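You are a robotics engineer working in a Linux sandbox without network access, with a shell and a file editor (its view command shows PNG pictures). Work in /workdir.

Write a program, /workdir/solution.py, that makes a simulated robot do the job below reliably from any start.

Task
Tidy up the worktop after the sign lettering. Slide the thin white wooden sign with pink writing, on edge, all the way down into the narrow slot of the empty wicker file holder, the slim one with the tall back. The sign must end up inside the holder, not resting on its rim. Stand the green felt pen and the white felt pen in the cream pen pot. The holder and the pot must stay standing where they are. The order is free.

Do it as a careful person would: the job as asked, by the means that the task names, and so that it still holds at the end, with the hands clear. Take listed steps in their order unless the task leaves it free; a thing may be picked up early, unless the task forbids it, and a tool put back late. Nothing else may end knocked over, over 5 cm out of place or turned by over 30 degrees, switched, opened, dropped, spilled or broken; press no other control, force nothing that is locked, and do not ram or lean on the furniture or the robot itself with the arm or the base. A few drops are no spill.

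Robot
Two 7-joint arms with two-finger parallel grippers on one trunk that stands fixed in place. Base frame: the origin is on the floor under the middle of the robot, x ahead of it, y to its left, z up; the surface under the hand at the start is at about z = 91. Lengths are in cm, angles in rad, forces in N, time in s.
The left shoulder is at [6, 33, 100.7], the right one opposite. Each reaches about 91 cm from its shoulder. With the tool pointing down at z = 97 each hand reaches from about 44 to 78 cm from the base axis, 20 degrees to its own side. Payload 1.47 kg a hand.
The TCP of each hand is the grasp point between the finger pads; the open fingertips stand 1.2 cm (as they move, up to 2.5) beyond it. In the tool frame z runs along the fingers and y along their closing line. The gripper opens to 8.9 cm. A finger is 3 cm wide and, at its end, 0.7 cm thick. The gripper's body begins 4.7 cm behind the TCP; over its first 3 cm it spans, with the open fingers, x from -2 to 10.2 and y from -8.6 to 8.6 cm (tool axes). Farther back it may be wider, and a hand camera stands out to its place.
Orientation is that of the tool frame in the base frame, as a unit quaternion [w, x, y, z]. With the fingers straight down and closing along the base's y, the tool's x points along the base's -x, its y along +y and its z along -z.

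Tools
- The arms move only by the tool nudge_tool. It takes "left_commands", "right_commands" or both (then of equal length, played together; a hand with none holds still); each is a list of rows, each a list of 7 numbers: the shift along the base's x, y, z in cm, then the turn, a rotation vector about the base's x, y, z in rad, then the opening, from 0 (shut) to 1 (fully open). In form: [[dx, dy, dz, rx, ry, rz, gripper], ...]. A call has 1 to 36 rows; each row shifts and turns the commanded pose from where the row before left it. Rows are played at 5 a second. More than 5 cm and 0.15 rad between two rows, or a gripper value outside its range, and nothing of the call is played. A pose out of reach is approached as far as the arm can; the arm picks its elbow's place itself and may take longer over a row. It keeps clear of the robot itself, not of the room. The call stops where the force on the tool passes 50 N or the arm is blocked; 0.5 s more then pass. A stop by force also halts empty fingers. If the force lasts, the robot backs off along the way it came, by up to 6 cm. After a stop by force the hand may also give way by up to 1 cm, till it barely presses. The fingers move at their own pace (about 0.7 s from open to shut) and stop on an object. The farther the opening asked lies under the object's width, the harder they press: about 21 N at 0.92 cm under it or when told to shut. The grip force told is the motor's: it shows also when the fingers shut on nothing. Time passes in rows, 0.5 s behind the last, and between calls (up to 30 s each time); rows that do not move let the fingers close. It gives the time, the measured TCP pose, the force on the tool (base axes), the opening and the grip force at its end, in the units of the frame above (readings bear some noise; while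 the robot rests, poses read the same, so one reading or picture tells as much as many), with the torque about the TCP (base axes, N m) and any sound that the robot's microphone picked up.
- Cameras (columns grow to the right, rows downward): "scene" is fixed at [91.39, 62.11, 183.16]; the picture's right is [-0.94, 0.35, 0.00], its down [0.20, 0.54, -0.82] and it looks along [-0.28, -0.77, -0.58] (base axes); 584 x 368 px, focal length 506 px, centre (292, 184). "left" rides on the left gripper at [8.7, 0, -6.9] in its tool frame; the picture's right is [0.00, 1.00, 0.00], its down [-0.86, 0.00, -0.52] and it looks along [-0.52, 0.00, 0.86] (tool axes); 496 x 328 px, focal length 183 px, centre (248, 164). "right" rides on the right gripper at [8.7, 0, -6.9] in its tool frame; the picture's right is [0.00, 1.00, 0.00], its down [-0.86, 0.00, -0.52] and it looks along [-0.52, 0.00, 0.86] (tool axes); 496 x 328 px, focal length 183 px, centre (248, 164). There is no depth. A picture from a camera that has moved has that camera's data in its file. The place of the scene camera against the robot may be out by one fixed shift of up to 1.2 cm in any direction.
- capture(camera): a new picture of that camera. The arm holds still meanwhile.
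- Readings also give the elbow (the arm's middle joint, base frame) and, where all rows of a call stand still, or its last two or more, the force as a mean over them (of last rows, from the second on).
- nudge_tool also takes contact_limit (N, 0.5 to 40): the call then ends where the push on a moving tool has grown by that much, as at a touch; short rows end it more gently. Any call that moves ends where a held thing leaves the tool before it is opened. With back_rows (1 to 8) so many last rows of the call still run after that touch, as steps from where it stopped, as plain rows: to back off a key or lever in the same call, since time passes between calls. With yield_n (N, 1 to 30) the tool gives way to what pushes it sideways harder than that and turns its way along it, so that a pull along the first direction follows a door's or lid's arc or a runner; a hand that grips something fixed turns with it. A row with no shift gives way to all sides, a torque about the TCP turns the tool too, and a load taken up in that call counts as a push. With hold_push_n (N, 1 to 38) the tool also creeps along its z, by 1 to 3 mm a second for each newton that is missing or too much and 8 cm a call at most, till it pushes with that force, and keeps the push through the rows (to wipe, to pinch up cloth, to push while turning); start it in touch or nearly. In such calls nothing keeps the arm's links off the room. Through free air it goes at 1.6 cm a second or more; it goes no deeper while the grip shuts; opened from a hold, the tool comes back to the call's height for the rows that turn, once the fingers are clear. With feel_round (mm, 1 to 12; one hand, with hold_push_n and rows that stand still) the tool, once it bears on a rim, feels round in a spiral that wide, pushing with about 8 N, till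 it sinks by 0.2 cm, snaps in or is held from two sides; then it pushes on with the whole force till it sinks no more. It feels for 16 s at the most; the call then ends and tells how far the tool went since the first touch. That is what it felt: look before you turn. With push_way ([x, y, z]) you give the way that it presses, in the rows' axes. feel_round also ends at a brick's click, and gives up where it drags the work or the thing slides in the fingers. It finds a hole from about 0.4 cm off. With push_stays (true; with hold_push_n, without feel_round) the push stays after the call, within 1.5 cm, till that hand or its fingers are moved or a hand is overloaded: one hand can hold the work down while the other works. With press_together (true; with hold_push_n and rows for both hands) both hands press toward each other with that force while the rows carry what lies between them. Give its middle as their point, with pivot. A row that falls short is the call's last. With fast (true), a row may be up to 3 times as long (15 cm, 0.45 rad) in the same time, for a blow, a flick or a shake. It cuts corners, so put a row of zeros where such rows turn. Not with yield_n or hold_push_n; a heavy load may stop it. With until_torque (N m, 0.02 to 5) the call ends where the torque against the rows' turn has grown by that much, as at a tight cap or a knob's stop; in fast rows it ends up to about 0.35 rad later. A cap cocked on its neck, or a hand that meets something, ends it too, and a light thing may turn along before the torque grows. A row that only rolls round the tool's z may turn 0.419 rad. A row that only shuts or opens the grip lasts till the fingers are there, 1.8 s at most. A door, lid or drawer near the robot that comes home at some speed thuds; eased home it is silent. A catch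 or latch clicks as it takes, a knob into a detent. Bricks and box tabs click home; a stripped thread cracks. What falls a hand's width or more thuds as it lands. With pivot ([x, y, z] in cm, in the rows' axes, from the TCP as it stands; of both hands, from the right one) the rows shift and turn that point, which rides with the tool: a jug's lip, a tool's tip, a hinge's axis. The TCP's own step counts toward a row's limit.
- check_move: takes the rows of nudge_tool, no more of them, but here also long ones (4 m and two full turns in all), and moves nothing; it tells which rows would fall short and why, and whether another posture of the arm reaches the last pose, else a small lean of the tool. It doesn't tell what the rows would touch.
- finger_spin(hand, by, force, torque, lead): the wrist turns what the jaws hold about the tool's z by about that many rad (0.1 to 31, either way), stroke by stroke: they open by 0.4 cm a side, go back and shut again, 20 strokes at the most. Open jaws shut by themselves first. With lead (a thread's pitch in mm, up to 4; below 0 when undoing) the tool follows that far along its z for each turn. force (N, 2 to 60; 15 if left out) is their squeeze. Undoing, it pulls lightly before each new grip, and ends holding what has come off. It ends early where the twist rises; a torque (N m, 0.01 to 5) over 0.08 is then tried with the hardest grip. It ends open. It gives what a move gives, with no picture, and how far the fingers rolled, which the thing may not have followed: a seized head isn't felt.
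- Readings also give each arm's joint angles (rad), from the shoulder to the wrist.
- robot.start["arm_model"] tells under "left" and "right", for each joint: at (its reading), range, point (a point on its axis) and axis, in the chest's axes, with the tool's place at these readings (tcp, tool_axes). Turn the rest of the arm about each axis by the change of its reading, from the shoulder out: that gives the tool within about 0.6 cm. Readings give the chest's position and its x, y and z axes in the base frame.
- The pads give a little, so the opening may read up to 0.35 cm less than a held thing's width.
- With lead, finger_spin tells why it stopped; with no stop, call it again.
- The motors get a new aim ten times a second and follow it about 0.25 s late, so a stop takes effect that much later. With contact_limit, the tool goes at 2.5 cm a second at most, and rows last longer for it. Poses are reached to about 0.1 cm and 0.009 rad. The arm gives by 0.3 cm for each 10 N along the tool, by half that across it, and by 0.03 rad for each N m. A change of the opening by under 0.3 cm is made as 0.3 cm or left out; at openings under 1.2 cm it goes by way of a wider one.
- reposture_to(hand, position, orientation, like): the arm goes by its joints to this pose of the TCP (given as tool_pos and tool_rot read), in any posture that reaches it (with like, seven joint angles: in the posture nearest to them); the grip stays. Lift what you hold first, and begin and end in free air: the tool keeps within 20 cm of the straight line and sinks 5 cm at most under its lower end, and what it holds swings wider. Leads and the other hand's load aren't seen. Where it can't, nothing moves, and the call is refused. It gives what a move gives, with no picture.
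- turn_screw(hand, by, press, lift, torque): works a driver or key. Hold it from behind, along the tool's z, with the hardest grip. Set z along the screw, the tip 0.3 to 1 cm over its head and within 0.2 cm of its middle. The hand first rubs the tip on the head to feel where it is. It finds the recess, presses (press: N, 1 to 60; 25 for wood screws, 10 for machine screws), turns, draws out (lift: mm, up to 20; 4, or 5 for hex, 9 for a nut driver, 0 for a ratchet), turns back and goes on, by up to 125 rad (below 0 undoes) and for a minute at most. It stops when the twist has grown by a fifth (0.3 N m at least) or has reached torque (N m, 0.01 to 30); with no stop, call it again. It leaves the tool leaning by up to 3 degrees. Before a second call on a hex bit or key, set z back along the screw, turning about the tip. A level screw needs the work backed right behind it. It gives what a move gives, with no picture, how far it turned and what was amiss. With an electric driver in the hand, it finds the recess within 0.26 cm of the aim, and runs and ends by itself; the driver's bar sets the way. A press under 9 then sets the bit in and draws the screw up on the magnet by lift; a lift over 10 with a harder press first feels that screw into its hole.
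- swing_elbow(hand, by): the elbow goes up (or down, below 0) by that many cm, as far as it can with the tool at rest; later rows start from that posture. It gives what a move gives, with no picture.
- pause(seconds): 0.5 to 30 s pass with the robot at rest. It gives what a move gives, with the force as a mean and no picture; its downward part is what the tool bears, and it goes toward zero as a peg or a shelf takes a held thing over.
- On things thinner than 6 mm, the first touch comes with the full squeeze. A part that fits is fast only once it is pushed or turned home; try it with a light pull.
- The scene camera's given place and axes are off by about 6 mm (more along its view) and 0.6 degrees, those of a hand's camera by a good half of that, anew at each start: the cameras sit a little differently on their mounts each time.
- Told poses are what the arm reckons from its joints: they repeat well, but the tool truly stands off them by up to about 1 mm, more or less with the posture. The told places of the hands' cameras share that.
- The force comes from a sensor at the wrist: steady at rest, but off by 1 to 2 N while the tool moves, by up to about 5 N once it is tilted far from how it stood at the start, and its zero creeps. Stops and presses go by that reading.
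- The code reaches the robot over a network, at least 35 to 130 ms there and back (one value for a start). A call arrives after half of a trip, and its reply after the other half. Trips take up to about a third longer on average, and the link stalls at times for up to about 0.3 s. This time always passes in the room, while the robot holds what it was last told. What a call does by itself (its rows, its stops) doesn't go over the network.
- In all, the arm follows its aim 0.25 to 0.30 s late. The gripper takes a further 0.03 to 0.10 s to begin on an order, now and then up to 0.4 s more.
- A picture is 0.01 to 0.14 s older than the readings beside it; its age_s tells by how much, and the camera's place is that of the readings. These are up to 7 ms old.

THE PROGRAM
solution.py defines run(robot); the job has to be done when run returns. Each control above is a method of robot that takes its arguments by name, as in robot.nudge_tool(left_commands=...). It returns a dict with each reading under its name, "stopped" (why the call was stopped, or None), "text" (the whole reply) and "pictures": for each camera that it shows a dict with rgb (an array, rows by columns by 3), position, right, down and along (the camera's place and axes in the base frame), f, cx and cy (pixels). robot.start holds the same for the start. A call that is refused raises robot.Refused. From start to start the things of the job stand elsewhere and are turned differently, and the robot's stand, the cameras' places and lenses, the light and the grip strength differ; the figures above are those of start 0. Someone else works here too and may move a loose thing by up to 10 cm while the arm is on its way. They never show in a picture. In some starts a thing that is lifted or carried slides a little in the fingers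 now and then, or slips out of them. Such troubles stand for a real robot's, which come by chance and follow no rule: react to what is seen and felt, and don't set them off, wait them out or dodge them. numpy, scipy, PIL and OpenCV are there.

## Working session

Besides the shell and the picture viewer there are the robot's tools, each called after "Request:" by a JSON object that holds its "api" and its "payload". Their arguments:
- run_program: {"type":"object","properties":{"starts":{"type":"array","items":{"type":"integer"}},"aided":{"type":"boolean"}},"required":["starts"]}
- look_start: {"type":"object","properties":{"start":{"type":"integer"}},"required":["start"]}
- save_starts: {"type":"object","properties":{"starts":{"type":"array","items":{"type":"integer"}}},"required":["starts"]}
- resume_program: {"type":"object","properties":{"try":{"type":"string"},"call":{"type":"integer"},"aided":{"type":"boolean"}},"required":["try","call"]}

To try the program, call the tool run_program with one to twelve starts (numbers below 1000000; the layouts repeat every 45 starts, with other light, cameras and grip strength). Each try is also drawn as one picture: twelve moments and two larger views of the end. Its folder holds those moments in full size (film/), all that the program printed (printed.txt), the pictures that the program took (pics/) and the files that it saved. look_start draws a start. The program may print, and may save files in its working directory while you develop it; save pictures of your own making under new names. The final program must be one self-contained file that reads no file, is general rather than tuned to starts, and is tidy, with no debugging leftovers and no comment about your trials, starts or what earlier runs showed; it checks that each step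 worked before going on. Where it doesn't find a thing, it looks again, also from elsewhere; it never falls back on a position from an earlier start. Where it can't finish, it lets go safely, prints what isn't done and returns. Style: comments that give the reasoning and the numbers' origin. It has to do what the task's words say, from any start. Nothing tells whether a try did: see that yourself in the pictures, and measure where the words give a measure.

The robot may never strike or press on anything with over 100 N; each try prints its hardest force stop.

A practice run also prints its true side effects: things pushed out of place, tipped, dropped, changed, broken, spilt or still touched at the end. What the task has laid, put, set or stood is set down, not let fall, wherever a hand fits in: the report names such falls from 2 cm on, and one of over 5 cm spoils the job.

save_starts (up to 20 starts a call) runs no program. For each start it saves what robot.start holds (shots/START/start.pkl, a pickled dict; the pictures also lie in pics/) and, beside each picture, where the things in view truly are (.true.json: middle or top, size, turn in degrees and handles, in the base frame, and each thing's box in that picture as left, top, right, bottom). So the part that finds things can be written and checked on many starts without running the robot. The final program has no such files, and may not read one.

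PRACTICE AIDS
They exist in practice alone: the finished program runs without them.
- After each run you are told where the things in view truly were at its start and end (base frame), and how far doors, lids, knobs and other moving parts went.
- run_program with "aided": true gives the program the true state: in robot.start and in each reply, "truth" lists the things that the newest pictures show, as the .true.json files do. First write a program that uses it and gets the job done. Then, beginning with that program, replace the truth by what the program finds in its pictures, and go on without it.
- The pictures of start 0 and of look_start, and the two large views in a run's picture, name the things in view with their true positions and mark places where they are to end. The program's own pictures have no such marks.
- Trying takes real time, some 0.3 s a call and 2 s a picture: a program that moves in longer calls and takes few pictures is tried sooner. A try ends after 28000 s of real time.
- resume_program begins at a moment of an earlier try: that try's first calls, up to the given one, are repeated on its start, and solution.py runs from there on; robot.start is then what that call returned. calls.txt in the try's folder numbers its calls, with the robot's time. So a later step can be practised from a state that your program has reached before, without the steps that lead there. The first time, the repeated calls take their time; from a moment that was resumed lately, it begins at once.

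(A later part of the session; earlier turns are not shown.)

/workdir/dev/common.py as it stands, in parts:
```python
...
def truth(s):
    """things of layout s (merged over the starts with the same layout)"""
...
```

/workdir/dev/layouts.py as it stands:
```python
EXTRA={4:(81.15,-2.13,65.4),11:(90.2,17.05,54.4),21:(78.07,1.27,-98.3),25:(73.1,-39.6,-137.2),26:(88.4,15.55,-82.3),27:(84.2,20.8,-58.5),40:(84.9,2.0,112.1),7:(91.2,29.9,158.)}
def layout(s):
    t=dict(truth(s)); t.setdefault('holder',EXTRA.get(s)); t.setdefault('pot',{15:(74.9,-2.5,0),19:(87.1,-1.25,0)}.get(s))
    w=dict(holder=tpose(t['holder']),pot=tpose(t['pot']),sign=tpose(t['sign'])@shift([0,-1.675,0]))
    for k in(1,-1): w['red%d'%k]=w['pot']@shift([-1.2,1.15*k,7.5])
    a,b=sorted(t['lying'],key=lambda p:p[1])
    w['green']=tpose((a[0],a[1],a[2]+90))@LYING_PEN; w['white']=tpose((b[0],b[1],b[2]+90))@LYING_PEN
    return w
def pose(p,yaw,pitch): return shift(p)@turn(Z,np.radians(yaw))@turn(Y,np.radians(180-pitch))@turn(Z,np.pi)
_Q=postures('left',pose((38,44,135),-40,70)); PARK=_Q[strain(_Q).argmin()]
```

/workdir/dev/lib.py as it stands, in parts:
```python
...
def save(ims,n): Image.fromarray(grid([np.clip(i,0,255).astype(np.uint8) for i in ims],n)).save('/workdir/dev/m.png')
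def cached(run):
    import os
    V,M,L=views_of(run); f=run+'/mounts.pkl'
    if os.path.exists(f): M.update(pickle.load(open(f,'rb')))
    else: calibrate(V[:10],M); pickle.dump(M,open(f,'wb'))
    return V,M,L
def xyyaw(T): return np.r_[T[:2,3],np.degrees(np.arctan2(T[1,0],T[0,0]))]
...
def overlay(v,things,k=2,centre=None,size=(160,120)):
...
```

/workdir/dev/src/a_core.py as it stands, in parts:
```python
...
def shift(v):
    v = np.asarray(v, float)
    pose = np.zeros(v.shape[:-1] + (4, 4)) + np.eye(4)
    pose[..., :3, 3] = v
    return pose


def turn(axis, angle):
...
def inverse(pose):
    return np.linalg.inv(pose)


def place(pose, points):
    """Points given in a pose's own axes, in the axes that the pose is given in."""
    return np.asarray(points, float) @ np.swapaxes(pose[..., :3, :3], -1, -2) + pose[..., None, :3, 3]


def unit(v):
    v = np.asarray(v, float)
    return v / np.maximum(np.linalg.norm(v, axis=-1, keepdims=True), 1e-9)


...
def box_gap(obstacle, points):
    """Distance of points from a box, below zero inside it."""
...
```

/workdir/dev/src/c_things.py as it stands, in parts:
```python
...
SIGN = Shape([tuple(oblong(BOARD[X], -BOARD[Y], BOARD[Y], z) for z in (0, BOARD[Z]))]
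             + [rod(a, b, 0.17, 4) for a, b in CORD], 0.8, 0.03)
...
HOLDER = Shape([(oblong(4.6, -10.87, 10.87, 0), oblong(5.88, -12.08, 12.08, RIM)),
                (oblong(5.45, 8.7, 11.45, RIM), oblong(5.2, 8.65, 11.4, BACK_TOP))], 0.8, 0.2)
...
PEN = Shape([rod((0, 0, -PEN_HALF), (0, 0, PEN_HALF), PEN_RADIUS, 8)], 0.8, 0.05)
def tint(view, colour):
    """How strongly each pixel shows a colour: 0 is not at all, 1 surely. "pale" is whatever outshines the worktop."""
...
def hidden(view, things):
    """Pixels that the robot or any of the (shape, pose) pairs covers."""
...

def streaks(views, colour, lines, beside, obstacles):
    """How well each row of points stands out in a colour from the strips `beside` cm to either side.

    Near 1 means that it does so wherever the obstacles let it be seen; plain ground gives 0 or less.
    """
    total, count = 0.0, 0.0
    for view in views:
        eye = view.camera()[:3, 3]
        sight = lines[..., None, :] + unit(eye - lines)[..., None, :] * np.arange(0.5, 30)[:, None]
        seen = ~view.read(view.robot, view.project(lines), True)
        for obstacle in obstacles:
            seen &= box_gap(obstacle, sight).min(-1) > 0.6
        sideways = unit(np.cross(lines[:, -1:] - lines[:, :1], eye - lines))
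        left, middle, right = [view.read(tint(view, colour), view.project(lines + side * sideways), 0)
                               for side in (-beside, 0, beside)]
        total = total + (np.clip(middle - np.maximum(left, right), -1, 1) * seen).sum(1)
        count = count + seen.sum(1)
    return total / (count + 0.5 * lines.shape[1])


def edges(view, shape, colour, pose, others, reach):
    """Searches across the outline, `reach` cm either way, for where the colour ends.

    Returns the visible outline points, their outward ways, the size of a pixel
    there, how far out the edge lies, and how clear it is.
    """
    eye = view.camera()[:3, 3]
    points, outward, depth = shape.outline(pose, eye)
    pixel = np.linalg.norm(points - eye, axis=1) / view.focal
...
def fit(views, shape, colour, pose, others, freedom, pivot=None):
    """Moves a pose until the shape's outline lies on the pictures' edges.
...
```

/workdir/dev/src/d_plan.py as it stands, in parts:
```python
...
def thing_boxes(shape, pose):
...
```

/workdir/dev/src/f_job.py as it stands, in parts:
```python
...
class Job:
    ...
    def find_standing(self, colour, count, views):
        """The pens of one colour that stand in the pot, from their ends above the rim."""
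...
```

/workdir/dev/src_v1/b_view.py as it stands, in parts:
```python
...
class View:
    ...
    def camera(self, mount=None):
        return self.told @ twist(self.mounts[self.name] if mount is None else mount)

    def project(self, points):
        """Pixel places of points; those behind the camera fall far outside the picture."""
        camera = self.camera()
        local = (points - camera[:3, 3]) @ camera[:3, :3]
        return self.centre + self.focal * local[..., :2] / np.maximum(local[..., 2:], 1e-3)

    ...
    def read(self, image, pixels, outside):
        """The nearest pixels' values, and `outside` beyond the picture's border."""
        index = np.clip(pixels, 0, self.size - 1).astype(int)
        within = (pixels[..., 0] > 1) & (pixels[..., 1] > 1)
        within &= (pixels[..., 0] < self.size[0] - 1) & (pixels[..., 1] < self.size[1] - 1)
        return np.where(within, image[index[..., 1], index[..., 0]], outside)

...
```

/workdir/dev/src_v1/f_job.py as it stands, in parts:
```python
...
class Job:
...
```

```bash
cd /workdir; python - <<'E'
p='dev/src/c_things.py'; s=open(p).read()
a=s.index('def streaks'); b=s.index('def edges(')
s=s[:a]+'''def streaks(views, colour, lines, beside, others, walls=()):
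    """How well each row of points stands out in a colour from the strips `beside` cm to either side.

    Near 1 means that it does so wherever the other things and the walls (boxes) let it
    be seen; plain ground gives 0 or less.
    """
    total, count = 0.0, 0.0
    for view in views:
        eye = view.camera()[:3, 3]
        sideways = unit(np.cross(lines[:, -1:] - lines[:, :1], eye - lines))
        pixels = view.project(np.array([lines + side * sideways for side in (-beside, 0, beside)]))
        seen = ~view.read(hidden(view, others), pixels, True).any(0)
        for wall in walls:
            sight = lines[..., None, :] + unit(eye - lines)[..., None, :] * np.arange(0.5, 30)[:, None]
            seen &= box_gap(wall, sight).min(-1) > 0.6
        left, middle, right = view.read(tint(view, colour).clip(0), pixels, 0)
        total = total + (np.clip(middle - np.maximum(left, right), -1, 1) * seen).sum(1)
        count = count + seen.sum(1)
    return total / (count + lines.shape[1])


'''+s[b:]
open(p,'w').write(s)
E
cat > dev/t19.py <<'E'
exec(open('/workdir/dev/lib.py').read()); exec(open('/workdir/dev/layouts.py').read())
def standing(views,pot,colour,count,others):
    spots=np.stack(np.meshgrid(*[np.arange(-4.6,4.7,.2)]*2,[14.6],indexing='ij'),-1).reshape(-1,3)
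    r=np.linalg.norm(spots[:,:2],axis=1,keepdims=True); spots=spots[r[:,0]<4.6]; r=r[r[:,0]<4.6]
    feet=spots*np.where(r<2.7,1,1.8/np.maximum(r,1e-3)); feet[:,2]=.4
    lines=pot[:3,3]+feet[:,None]+(spots-feet)[:,None]*np.linspace(.72,.97,6)[:,None]
    sc=streaks(views,colour,lines,1.0,others); out=[]
    for _ in range(count+1):
        k=sc.argmax(); d=np.linalg.norm(spots-spots[k],axis=1); w=np.maximum(sc-.7*sc[k],0)*(d<.8)+1e-9*(d==0)
        out.append((round(float(sc[k]),2),np.average(spots,0,w)[:2]+pot[:2,3])); sc[d<1.3]=-1
    return out
def slot(views,H):
    lines=np.array([place(H@shift((x,0,z))@turn(Z,np.radians(a)),[(0,y,0) for y in np.arange(-7,7.1,1)]) for z in (8.4,9.0) for x in np.arange(-3.9,4,.3) for a in range(-24,25,3)])
    return streaks(views,'white',lines,.8,[],thing_boxes(HOLDER,H)).max().round(2)
V,M,L=cached('runs/019_start16'); w=layout(16)
O=lambda R:[(PEN,shift((*p,98.5))) for s,p in R[:2]]
for vs in (V[34:41],V[24:26],V[32:34]):
    R=standing(vs,w['pot'],'red',2,[])
    print(R,standing(vs,w['pot'],'green',1,[]),standing(vs,w['pot'],'white',1,O(R)),slot(vs,w['holder']))
for r in sorted(glob.glob('runs/01[67]_*')):
    s=int(r.split('start')[1]); V,M,L=cached(r); w=layout(s); t=time.time()
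    R=standing(V[:10],w['pot'],'red',2,[]); T=np.array([p[:2] for p in truth(s)['red']]+[(0,0)])
    print(s,[(s,np.linalg.norm(T-p,axis=1).min().round(2)) for s,p in R],[standing(V[:10],w['pot'],c,0,O(R))[0][0] for c in('green','white')],slot(V[:10],w['holder']),round(time.time()-t,1), [(p-w['pot'][:2,3]).round(1) for _,p in R[:2]],xyyaw(w['pot'])[2])
E
python dev/t19.py 2>&1 | sed 's/np.float64//g; s/array//g'
```

```text
[(0.62, ([ 69.62, -12.7 ])), (0.59, ([ 70.16, -10.34])), (0.15, ([68.5 , -8.14]))] [(0.64, ([ 73.95, -14.49])), (0.12, ([ 72.35, -12.41]))] [(0.62, ([ 70.06, -15.5 ])), (0.28, ([ 73.72, -15.16]))] 0.64
[(0.67, ([ 69.96, -10.37])), (0.64, ([ 69.57, -12.54])), (0.26, ([70.18, -7.82]))] [(0.62, ([ 73.8 , -14.52])), (0.28, ([ 74.88, -12.61]))] [(0.48, ([ 70.2, -15.5])), (0.45, ([71.8 , -7.88]))] 0.18
[(0.5, ([ 69.55, -12.58])), (0.5, ([ 69.9, -10.4])), (0.3, ([ 71.27, -10.39]))] [(0.5, ([ 73.69, -14.51])), (0.14, ([ 72.46, -15.25]))] [(0.5, ([72.2 , -7.99])), (0.5, ([73.69, -8.18]))] 0.67
4 [(0.6, (2.56)), (0.56, (0.17)), (0.2, (2.86))] [0.0, 0.22] 0.21 0.9 [([1.8, 0. ]), ([-0.2, -1.4])] -6.000000000000001
0 [(0.76, (0.97)), (0.76, (0.01)), (0.37, (0.77))] [0.0, 0.42] 0.22 0.8 [([-1.1, -0.1]), ([-1. ,  1.3])] -142.0
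10 [(0.72, (85.15)), (0.63, (86.58)), (0.16, (83.92))] [0.0, 0.25] 0.04 0.9 [([ 0.2, -1.4]), ([1.8, 0.3])] 9.0
11 [(0.72, (0.07)), (0.67, (0.03)), (0.31, (2.38))] [0.0, 0.18] 0.12 0.9 [([-1.4,  0.5]), ([0.5, 1.5])] 160.0
16 [(0.79, (0.14)), (0.75, (0.07)), (0.25, (2.32))] [0.0, 0.33] -0.02 0.9 [([-1.4, -0.9]), ([-0.8,  1.3])] -150.0
21 [(0.71, (0.03)), (0.6, (0.05)), (0.2, (4.15))] [0.0, 0.19] -0.07 0.9 [([-0.4, -1.6]), ([-1.6,  0.4])] -103.0
25 [(0.65, (0.17)), (0.63, (0.25)), (0.17, (1.54))] [0.0, 0.48] -0.12 0.9 [([-1.1,  1.1]), ([-1.1, -1.2])] -144.0
26 [(0.71, (81.97)), (0.52, (80.61)), (0.16, (80.42))] [0.0, 0.25] 0.05 0.9 [([-0.3,  1.4]), ([-1.6, -0.3])] -169.0
27 [(0.53, (0.1)), (0.45, (0.14)), (0.1, (3.01))] [0.0, 0.34] -0.11 0.9 [([-1.6,  0.2]), ([-0.2, -1.6])] -101.0
37 [(0.44, (86.7)), (0.41, (87.1)), (0.23, (85.09))] [0.0, 0.23] -0.11 0.9 [([ 0.7, -1.5]), ([1.4, 0.7])] 29.999999999999996
40 [(0.58, (89.24)), (0.48, (90.03)), (0.16, (86.12))] [0.0, 0.33] 0.3 0.9 [([ 0.4, -1.7]), ([1.7, 0.2])] 7.0
7 [(0.56, (0.39)), (0.53, (0.81)), (0.41, (0.45))] [0.0, 0.5] 0.1 0.6 [([1.7, 0. ]), ([0.1, 1. ])] 104.0
9 [(0.53, (88.52)), (0.51, (88.15)), (0.13, (86.81))] [0.0, 0.3] 0.04 0.9 [([ 1.3, -0.9]), ([1. , 1.4])] 56.0
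```

```bash
cd /workdir; sed -i "s/w\['red%d'%k\]=w\['pot'\]@shift(\[-1.2,1.15\*k,7.5\])/w['red%d'%k]=w['pot']@shift([1.61*(k>0),-1.61*(k<0),7.5])/" dev/layouts.py; cat > dev/t20.py <<'E'
exec(open('/workdir/dev/lib.py').read()); exec(open('/workdir/dev/layouts.py').read())
bad=[]
for s in range(45):
    w=layout(s); T=np.array([w['red1'][:2,3],w['red-1'][:2,3]])
    for p in truth(s)['red']:
        if np.linalg.norm(T-p[:2],axis=1).min()>.25: bad.append((s,place(inverse(w['pot']),[(p[0],p[1],91)])[0,:2].round(1)))
print('other red places',bad,[ (s,len(truth(s)['red'])) for s in range(45) if len(truth(s)['red'])>2])
for r in sorted(glob.glob('runs/01[67]_*')):
    s=int(r.split('start')[1]); V,M,L=cached(r); w=layout(s); T=np.array([w['red1'][:2,3],w['red-1'][:2,3]])
    j=Job.__new__(Job); j.poses={'pot':w['pot']}; R=j.find_standing('red',2,V[:10])
    F=[fit(V[:10],PEN,'red',p,[(PEN,q) for q in R if q is not p],np.array([.4,.4,0,0,0,0])) for p in R]
    print(s,[np.linalg.norm(T-p[:2,3],axis=1).min().round(2) for p in R],[(np.linalg.norm(T-p[:2,3],axis=1).min().round(2),sh.round(2)) for p,sh,n in F])
E
python dev/t20.py 2>&1 | sed 's/np.float64//g; s/array//g'
```

```text
other red places [] []
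4 [(0.21), (0.13)] [((0.21), (0.4)), ((0.08), (0.52))]
0 [(1.06), (0.58)] [((0.81), (0.41)), ((0.04), (0.28))]
10 [(0.19), (0.19)] [((0.17), (0.44)), ((0.1), (0.51))]
11 [(0.12), (0.07)] [((0.03), (0.41)), ((0.06), (0.5))]
16 [(0.15), (0.09)] [((0.15), (0.48)), ((0.16), (0.53))]
21 [(0.1), (0.04)] [((0.11), (0.4)), ((0.11), (0.49))]
25 [(0.31), (0.33)] [((0.28), (0.33)), ((0.25), (0.5))]
26 [(0.06), (0.2)] [((0.11), (0.36)), ((0.15), (0.49))]
27 [(0.1), (0.15)] [((0.11), (0.35)), ((0.11), (0.37))]
37 [(0.18), (0.5)] [((0.07), (0.31)), ((0.23), (0.33))]
40 [(0.06), (0.26)] [((0.24), (0.32)), ((0.1), (0.47))]
7 [(0.71), (0.43)] [((0.53), (0.34)), ((0.42), (0.51))]
9 [(0.08), (0.12)] [((0.05), (0.44)), ((0.13), (0.46))]
```

```bash
cd /workdir; cat > dev/t20.py <<'E'
exec(open('/workdir/dev/lib.py').read()); exec(open('/workdir/dev/layouts.py').read())
exec(open('/workdir/dev/t19.py').read().split('def slot')[0].split('\n',1)[1])
ims=[]
for r in sorted(glob.glob('runs/01[67]_*')):
    s=int(r.split('start')[1]); V,M,L=cached(r); w=layout(s); T=np.array([w['red1'][:2,3],w['red-1'][:2,3]])
    O=[(HOLDER,w['holder']),(SIGN,w['sign'])]
    R=[shift((*p,98.5)) for _,p in standing(V[:10],w['pot'],'red',2,O)[:2]]
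    F=[fit(V[:10],PEN,'red',p,O,np.array([.4,.4,0,0,0,0])) for p in R]
    print(s,[np.linalg.norm(T-p[:2,3],axis=1).min().round(2) for p in R],[(np.linalg.norm(T-p[:2,3],axis=1).min().round(2),sh.round(2)) for p,sh,n in F],w['pot'][:2,3])
    if s in(0,7):
        for v in V[3:10]:
            c=w['pot'][:3,3]+(0,0,11); d=np.linalg.norm(v.camera()[:3,3]-c); n=int(16*v.focal/d)
            ims.append(cv2.resize(overlay(v,[(PEN,w['red1']),(PEN,w['red-1'])],k=200/n,centre=c,size=(n,n)),(200,200)))
save(ims,7)
E
python dev/t20.py 2>&1 | sed 's/np.float64//g; s/array//g'
```

```text
4 [(0.2), (0.25)] [((0.14), (0.34)), ((0.18), (0.41))] [ 77.9 -17.7]
0 [(0.95), (0.03)] [((0.95), (0.39)), ((0.88), (0.35))] [ 54.4 -64. ]
10 [(0.21), (0.17)] [((0.09), (0.39)), ((0.11), (0.43))] [84.5 -7.7]
11 [(0.1), (0.03)] [((0.06), (0.39)), ((0.04), (0.45))] [68.1 -7.3]
16 [(0.14), (0.07)] [((0.17), (0.45)), ((0.15), (0.49))] [ 71.  -11.7]
21 [(0.04), (0.0)] [((0.1), (0.46)), ((0.09), (0.37))] [ 54.  -18.5]
25 [(0.28), (0.29)] [((0.28), (0.31)), ((0.3), (0.38))] [ 63.2 -59.4]
26 [(0.22), (0.25)] [((0.12), (0.25)), ((0.27), (0.29))] [82.2  2.2]
27 [(0.11), (0.13)] [((0.03), (0.28)), ((0.12), (0.3))] [77.7 -3.4]
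37 [(0.12), (0.09)] [((0.2), (0.34)), ((0.04), (0.35))] [ 85.2 -10.3]
40 [(0.06), (0.24)] [((0.07), (0.44)), ((0.36), (0.31))] [ 85.9 -21. ]
7 [(0.39), (0.78)] [((0.3), (0.38)), ((0.56), (0.27))] [81.8  8.7]
9 [(0.08), (0.12)] [((0.09), (0.4)), ((0.1), (0.41))] [87.1 -4.5]
```

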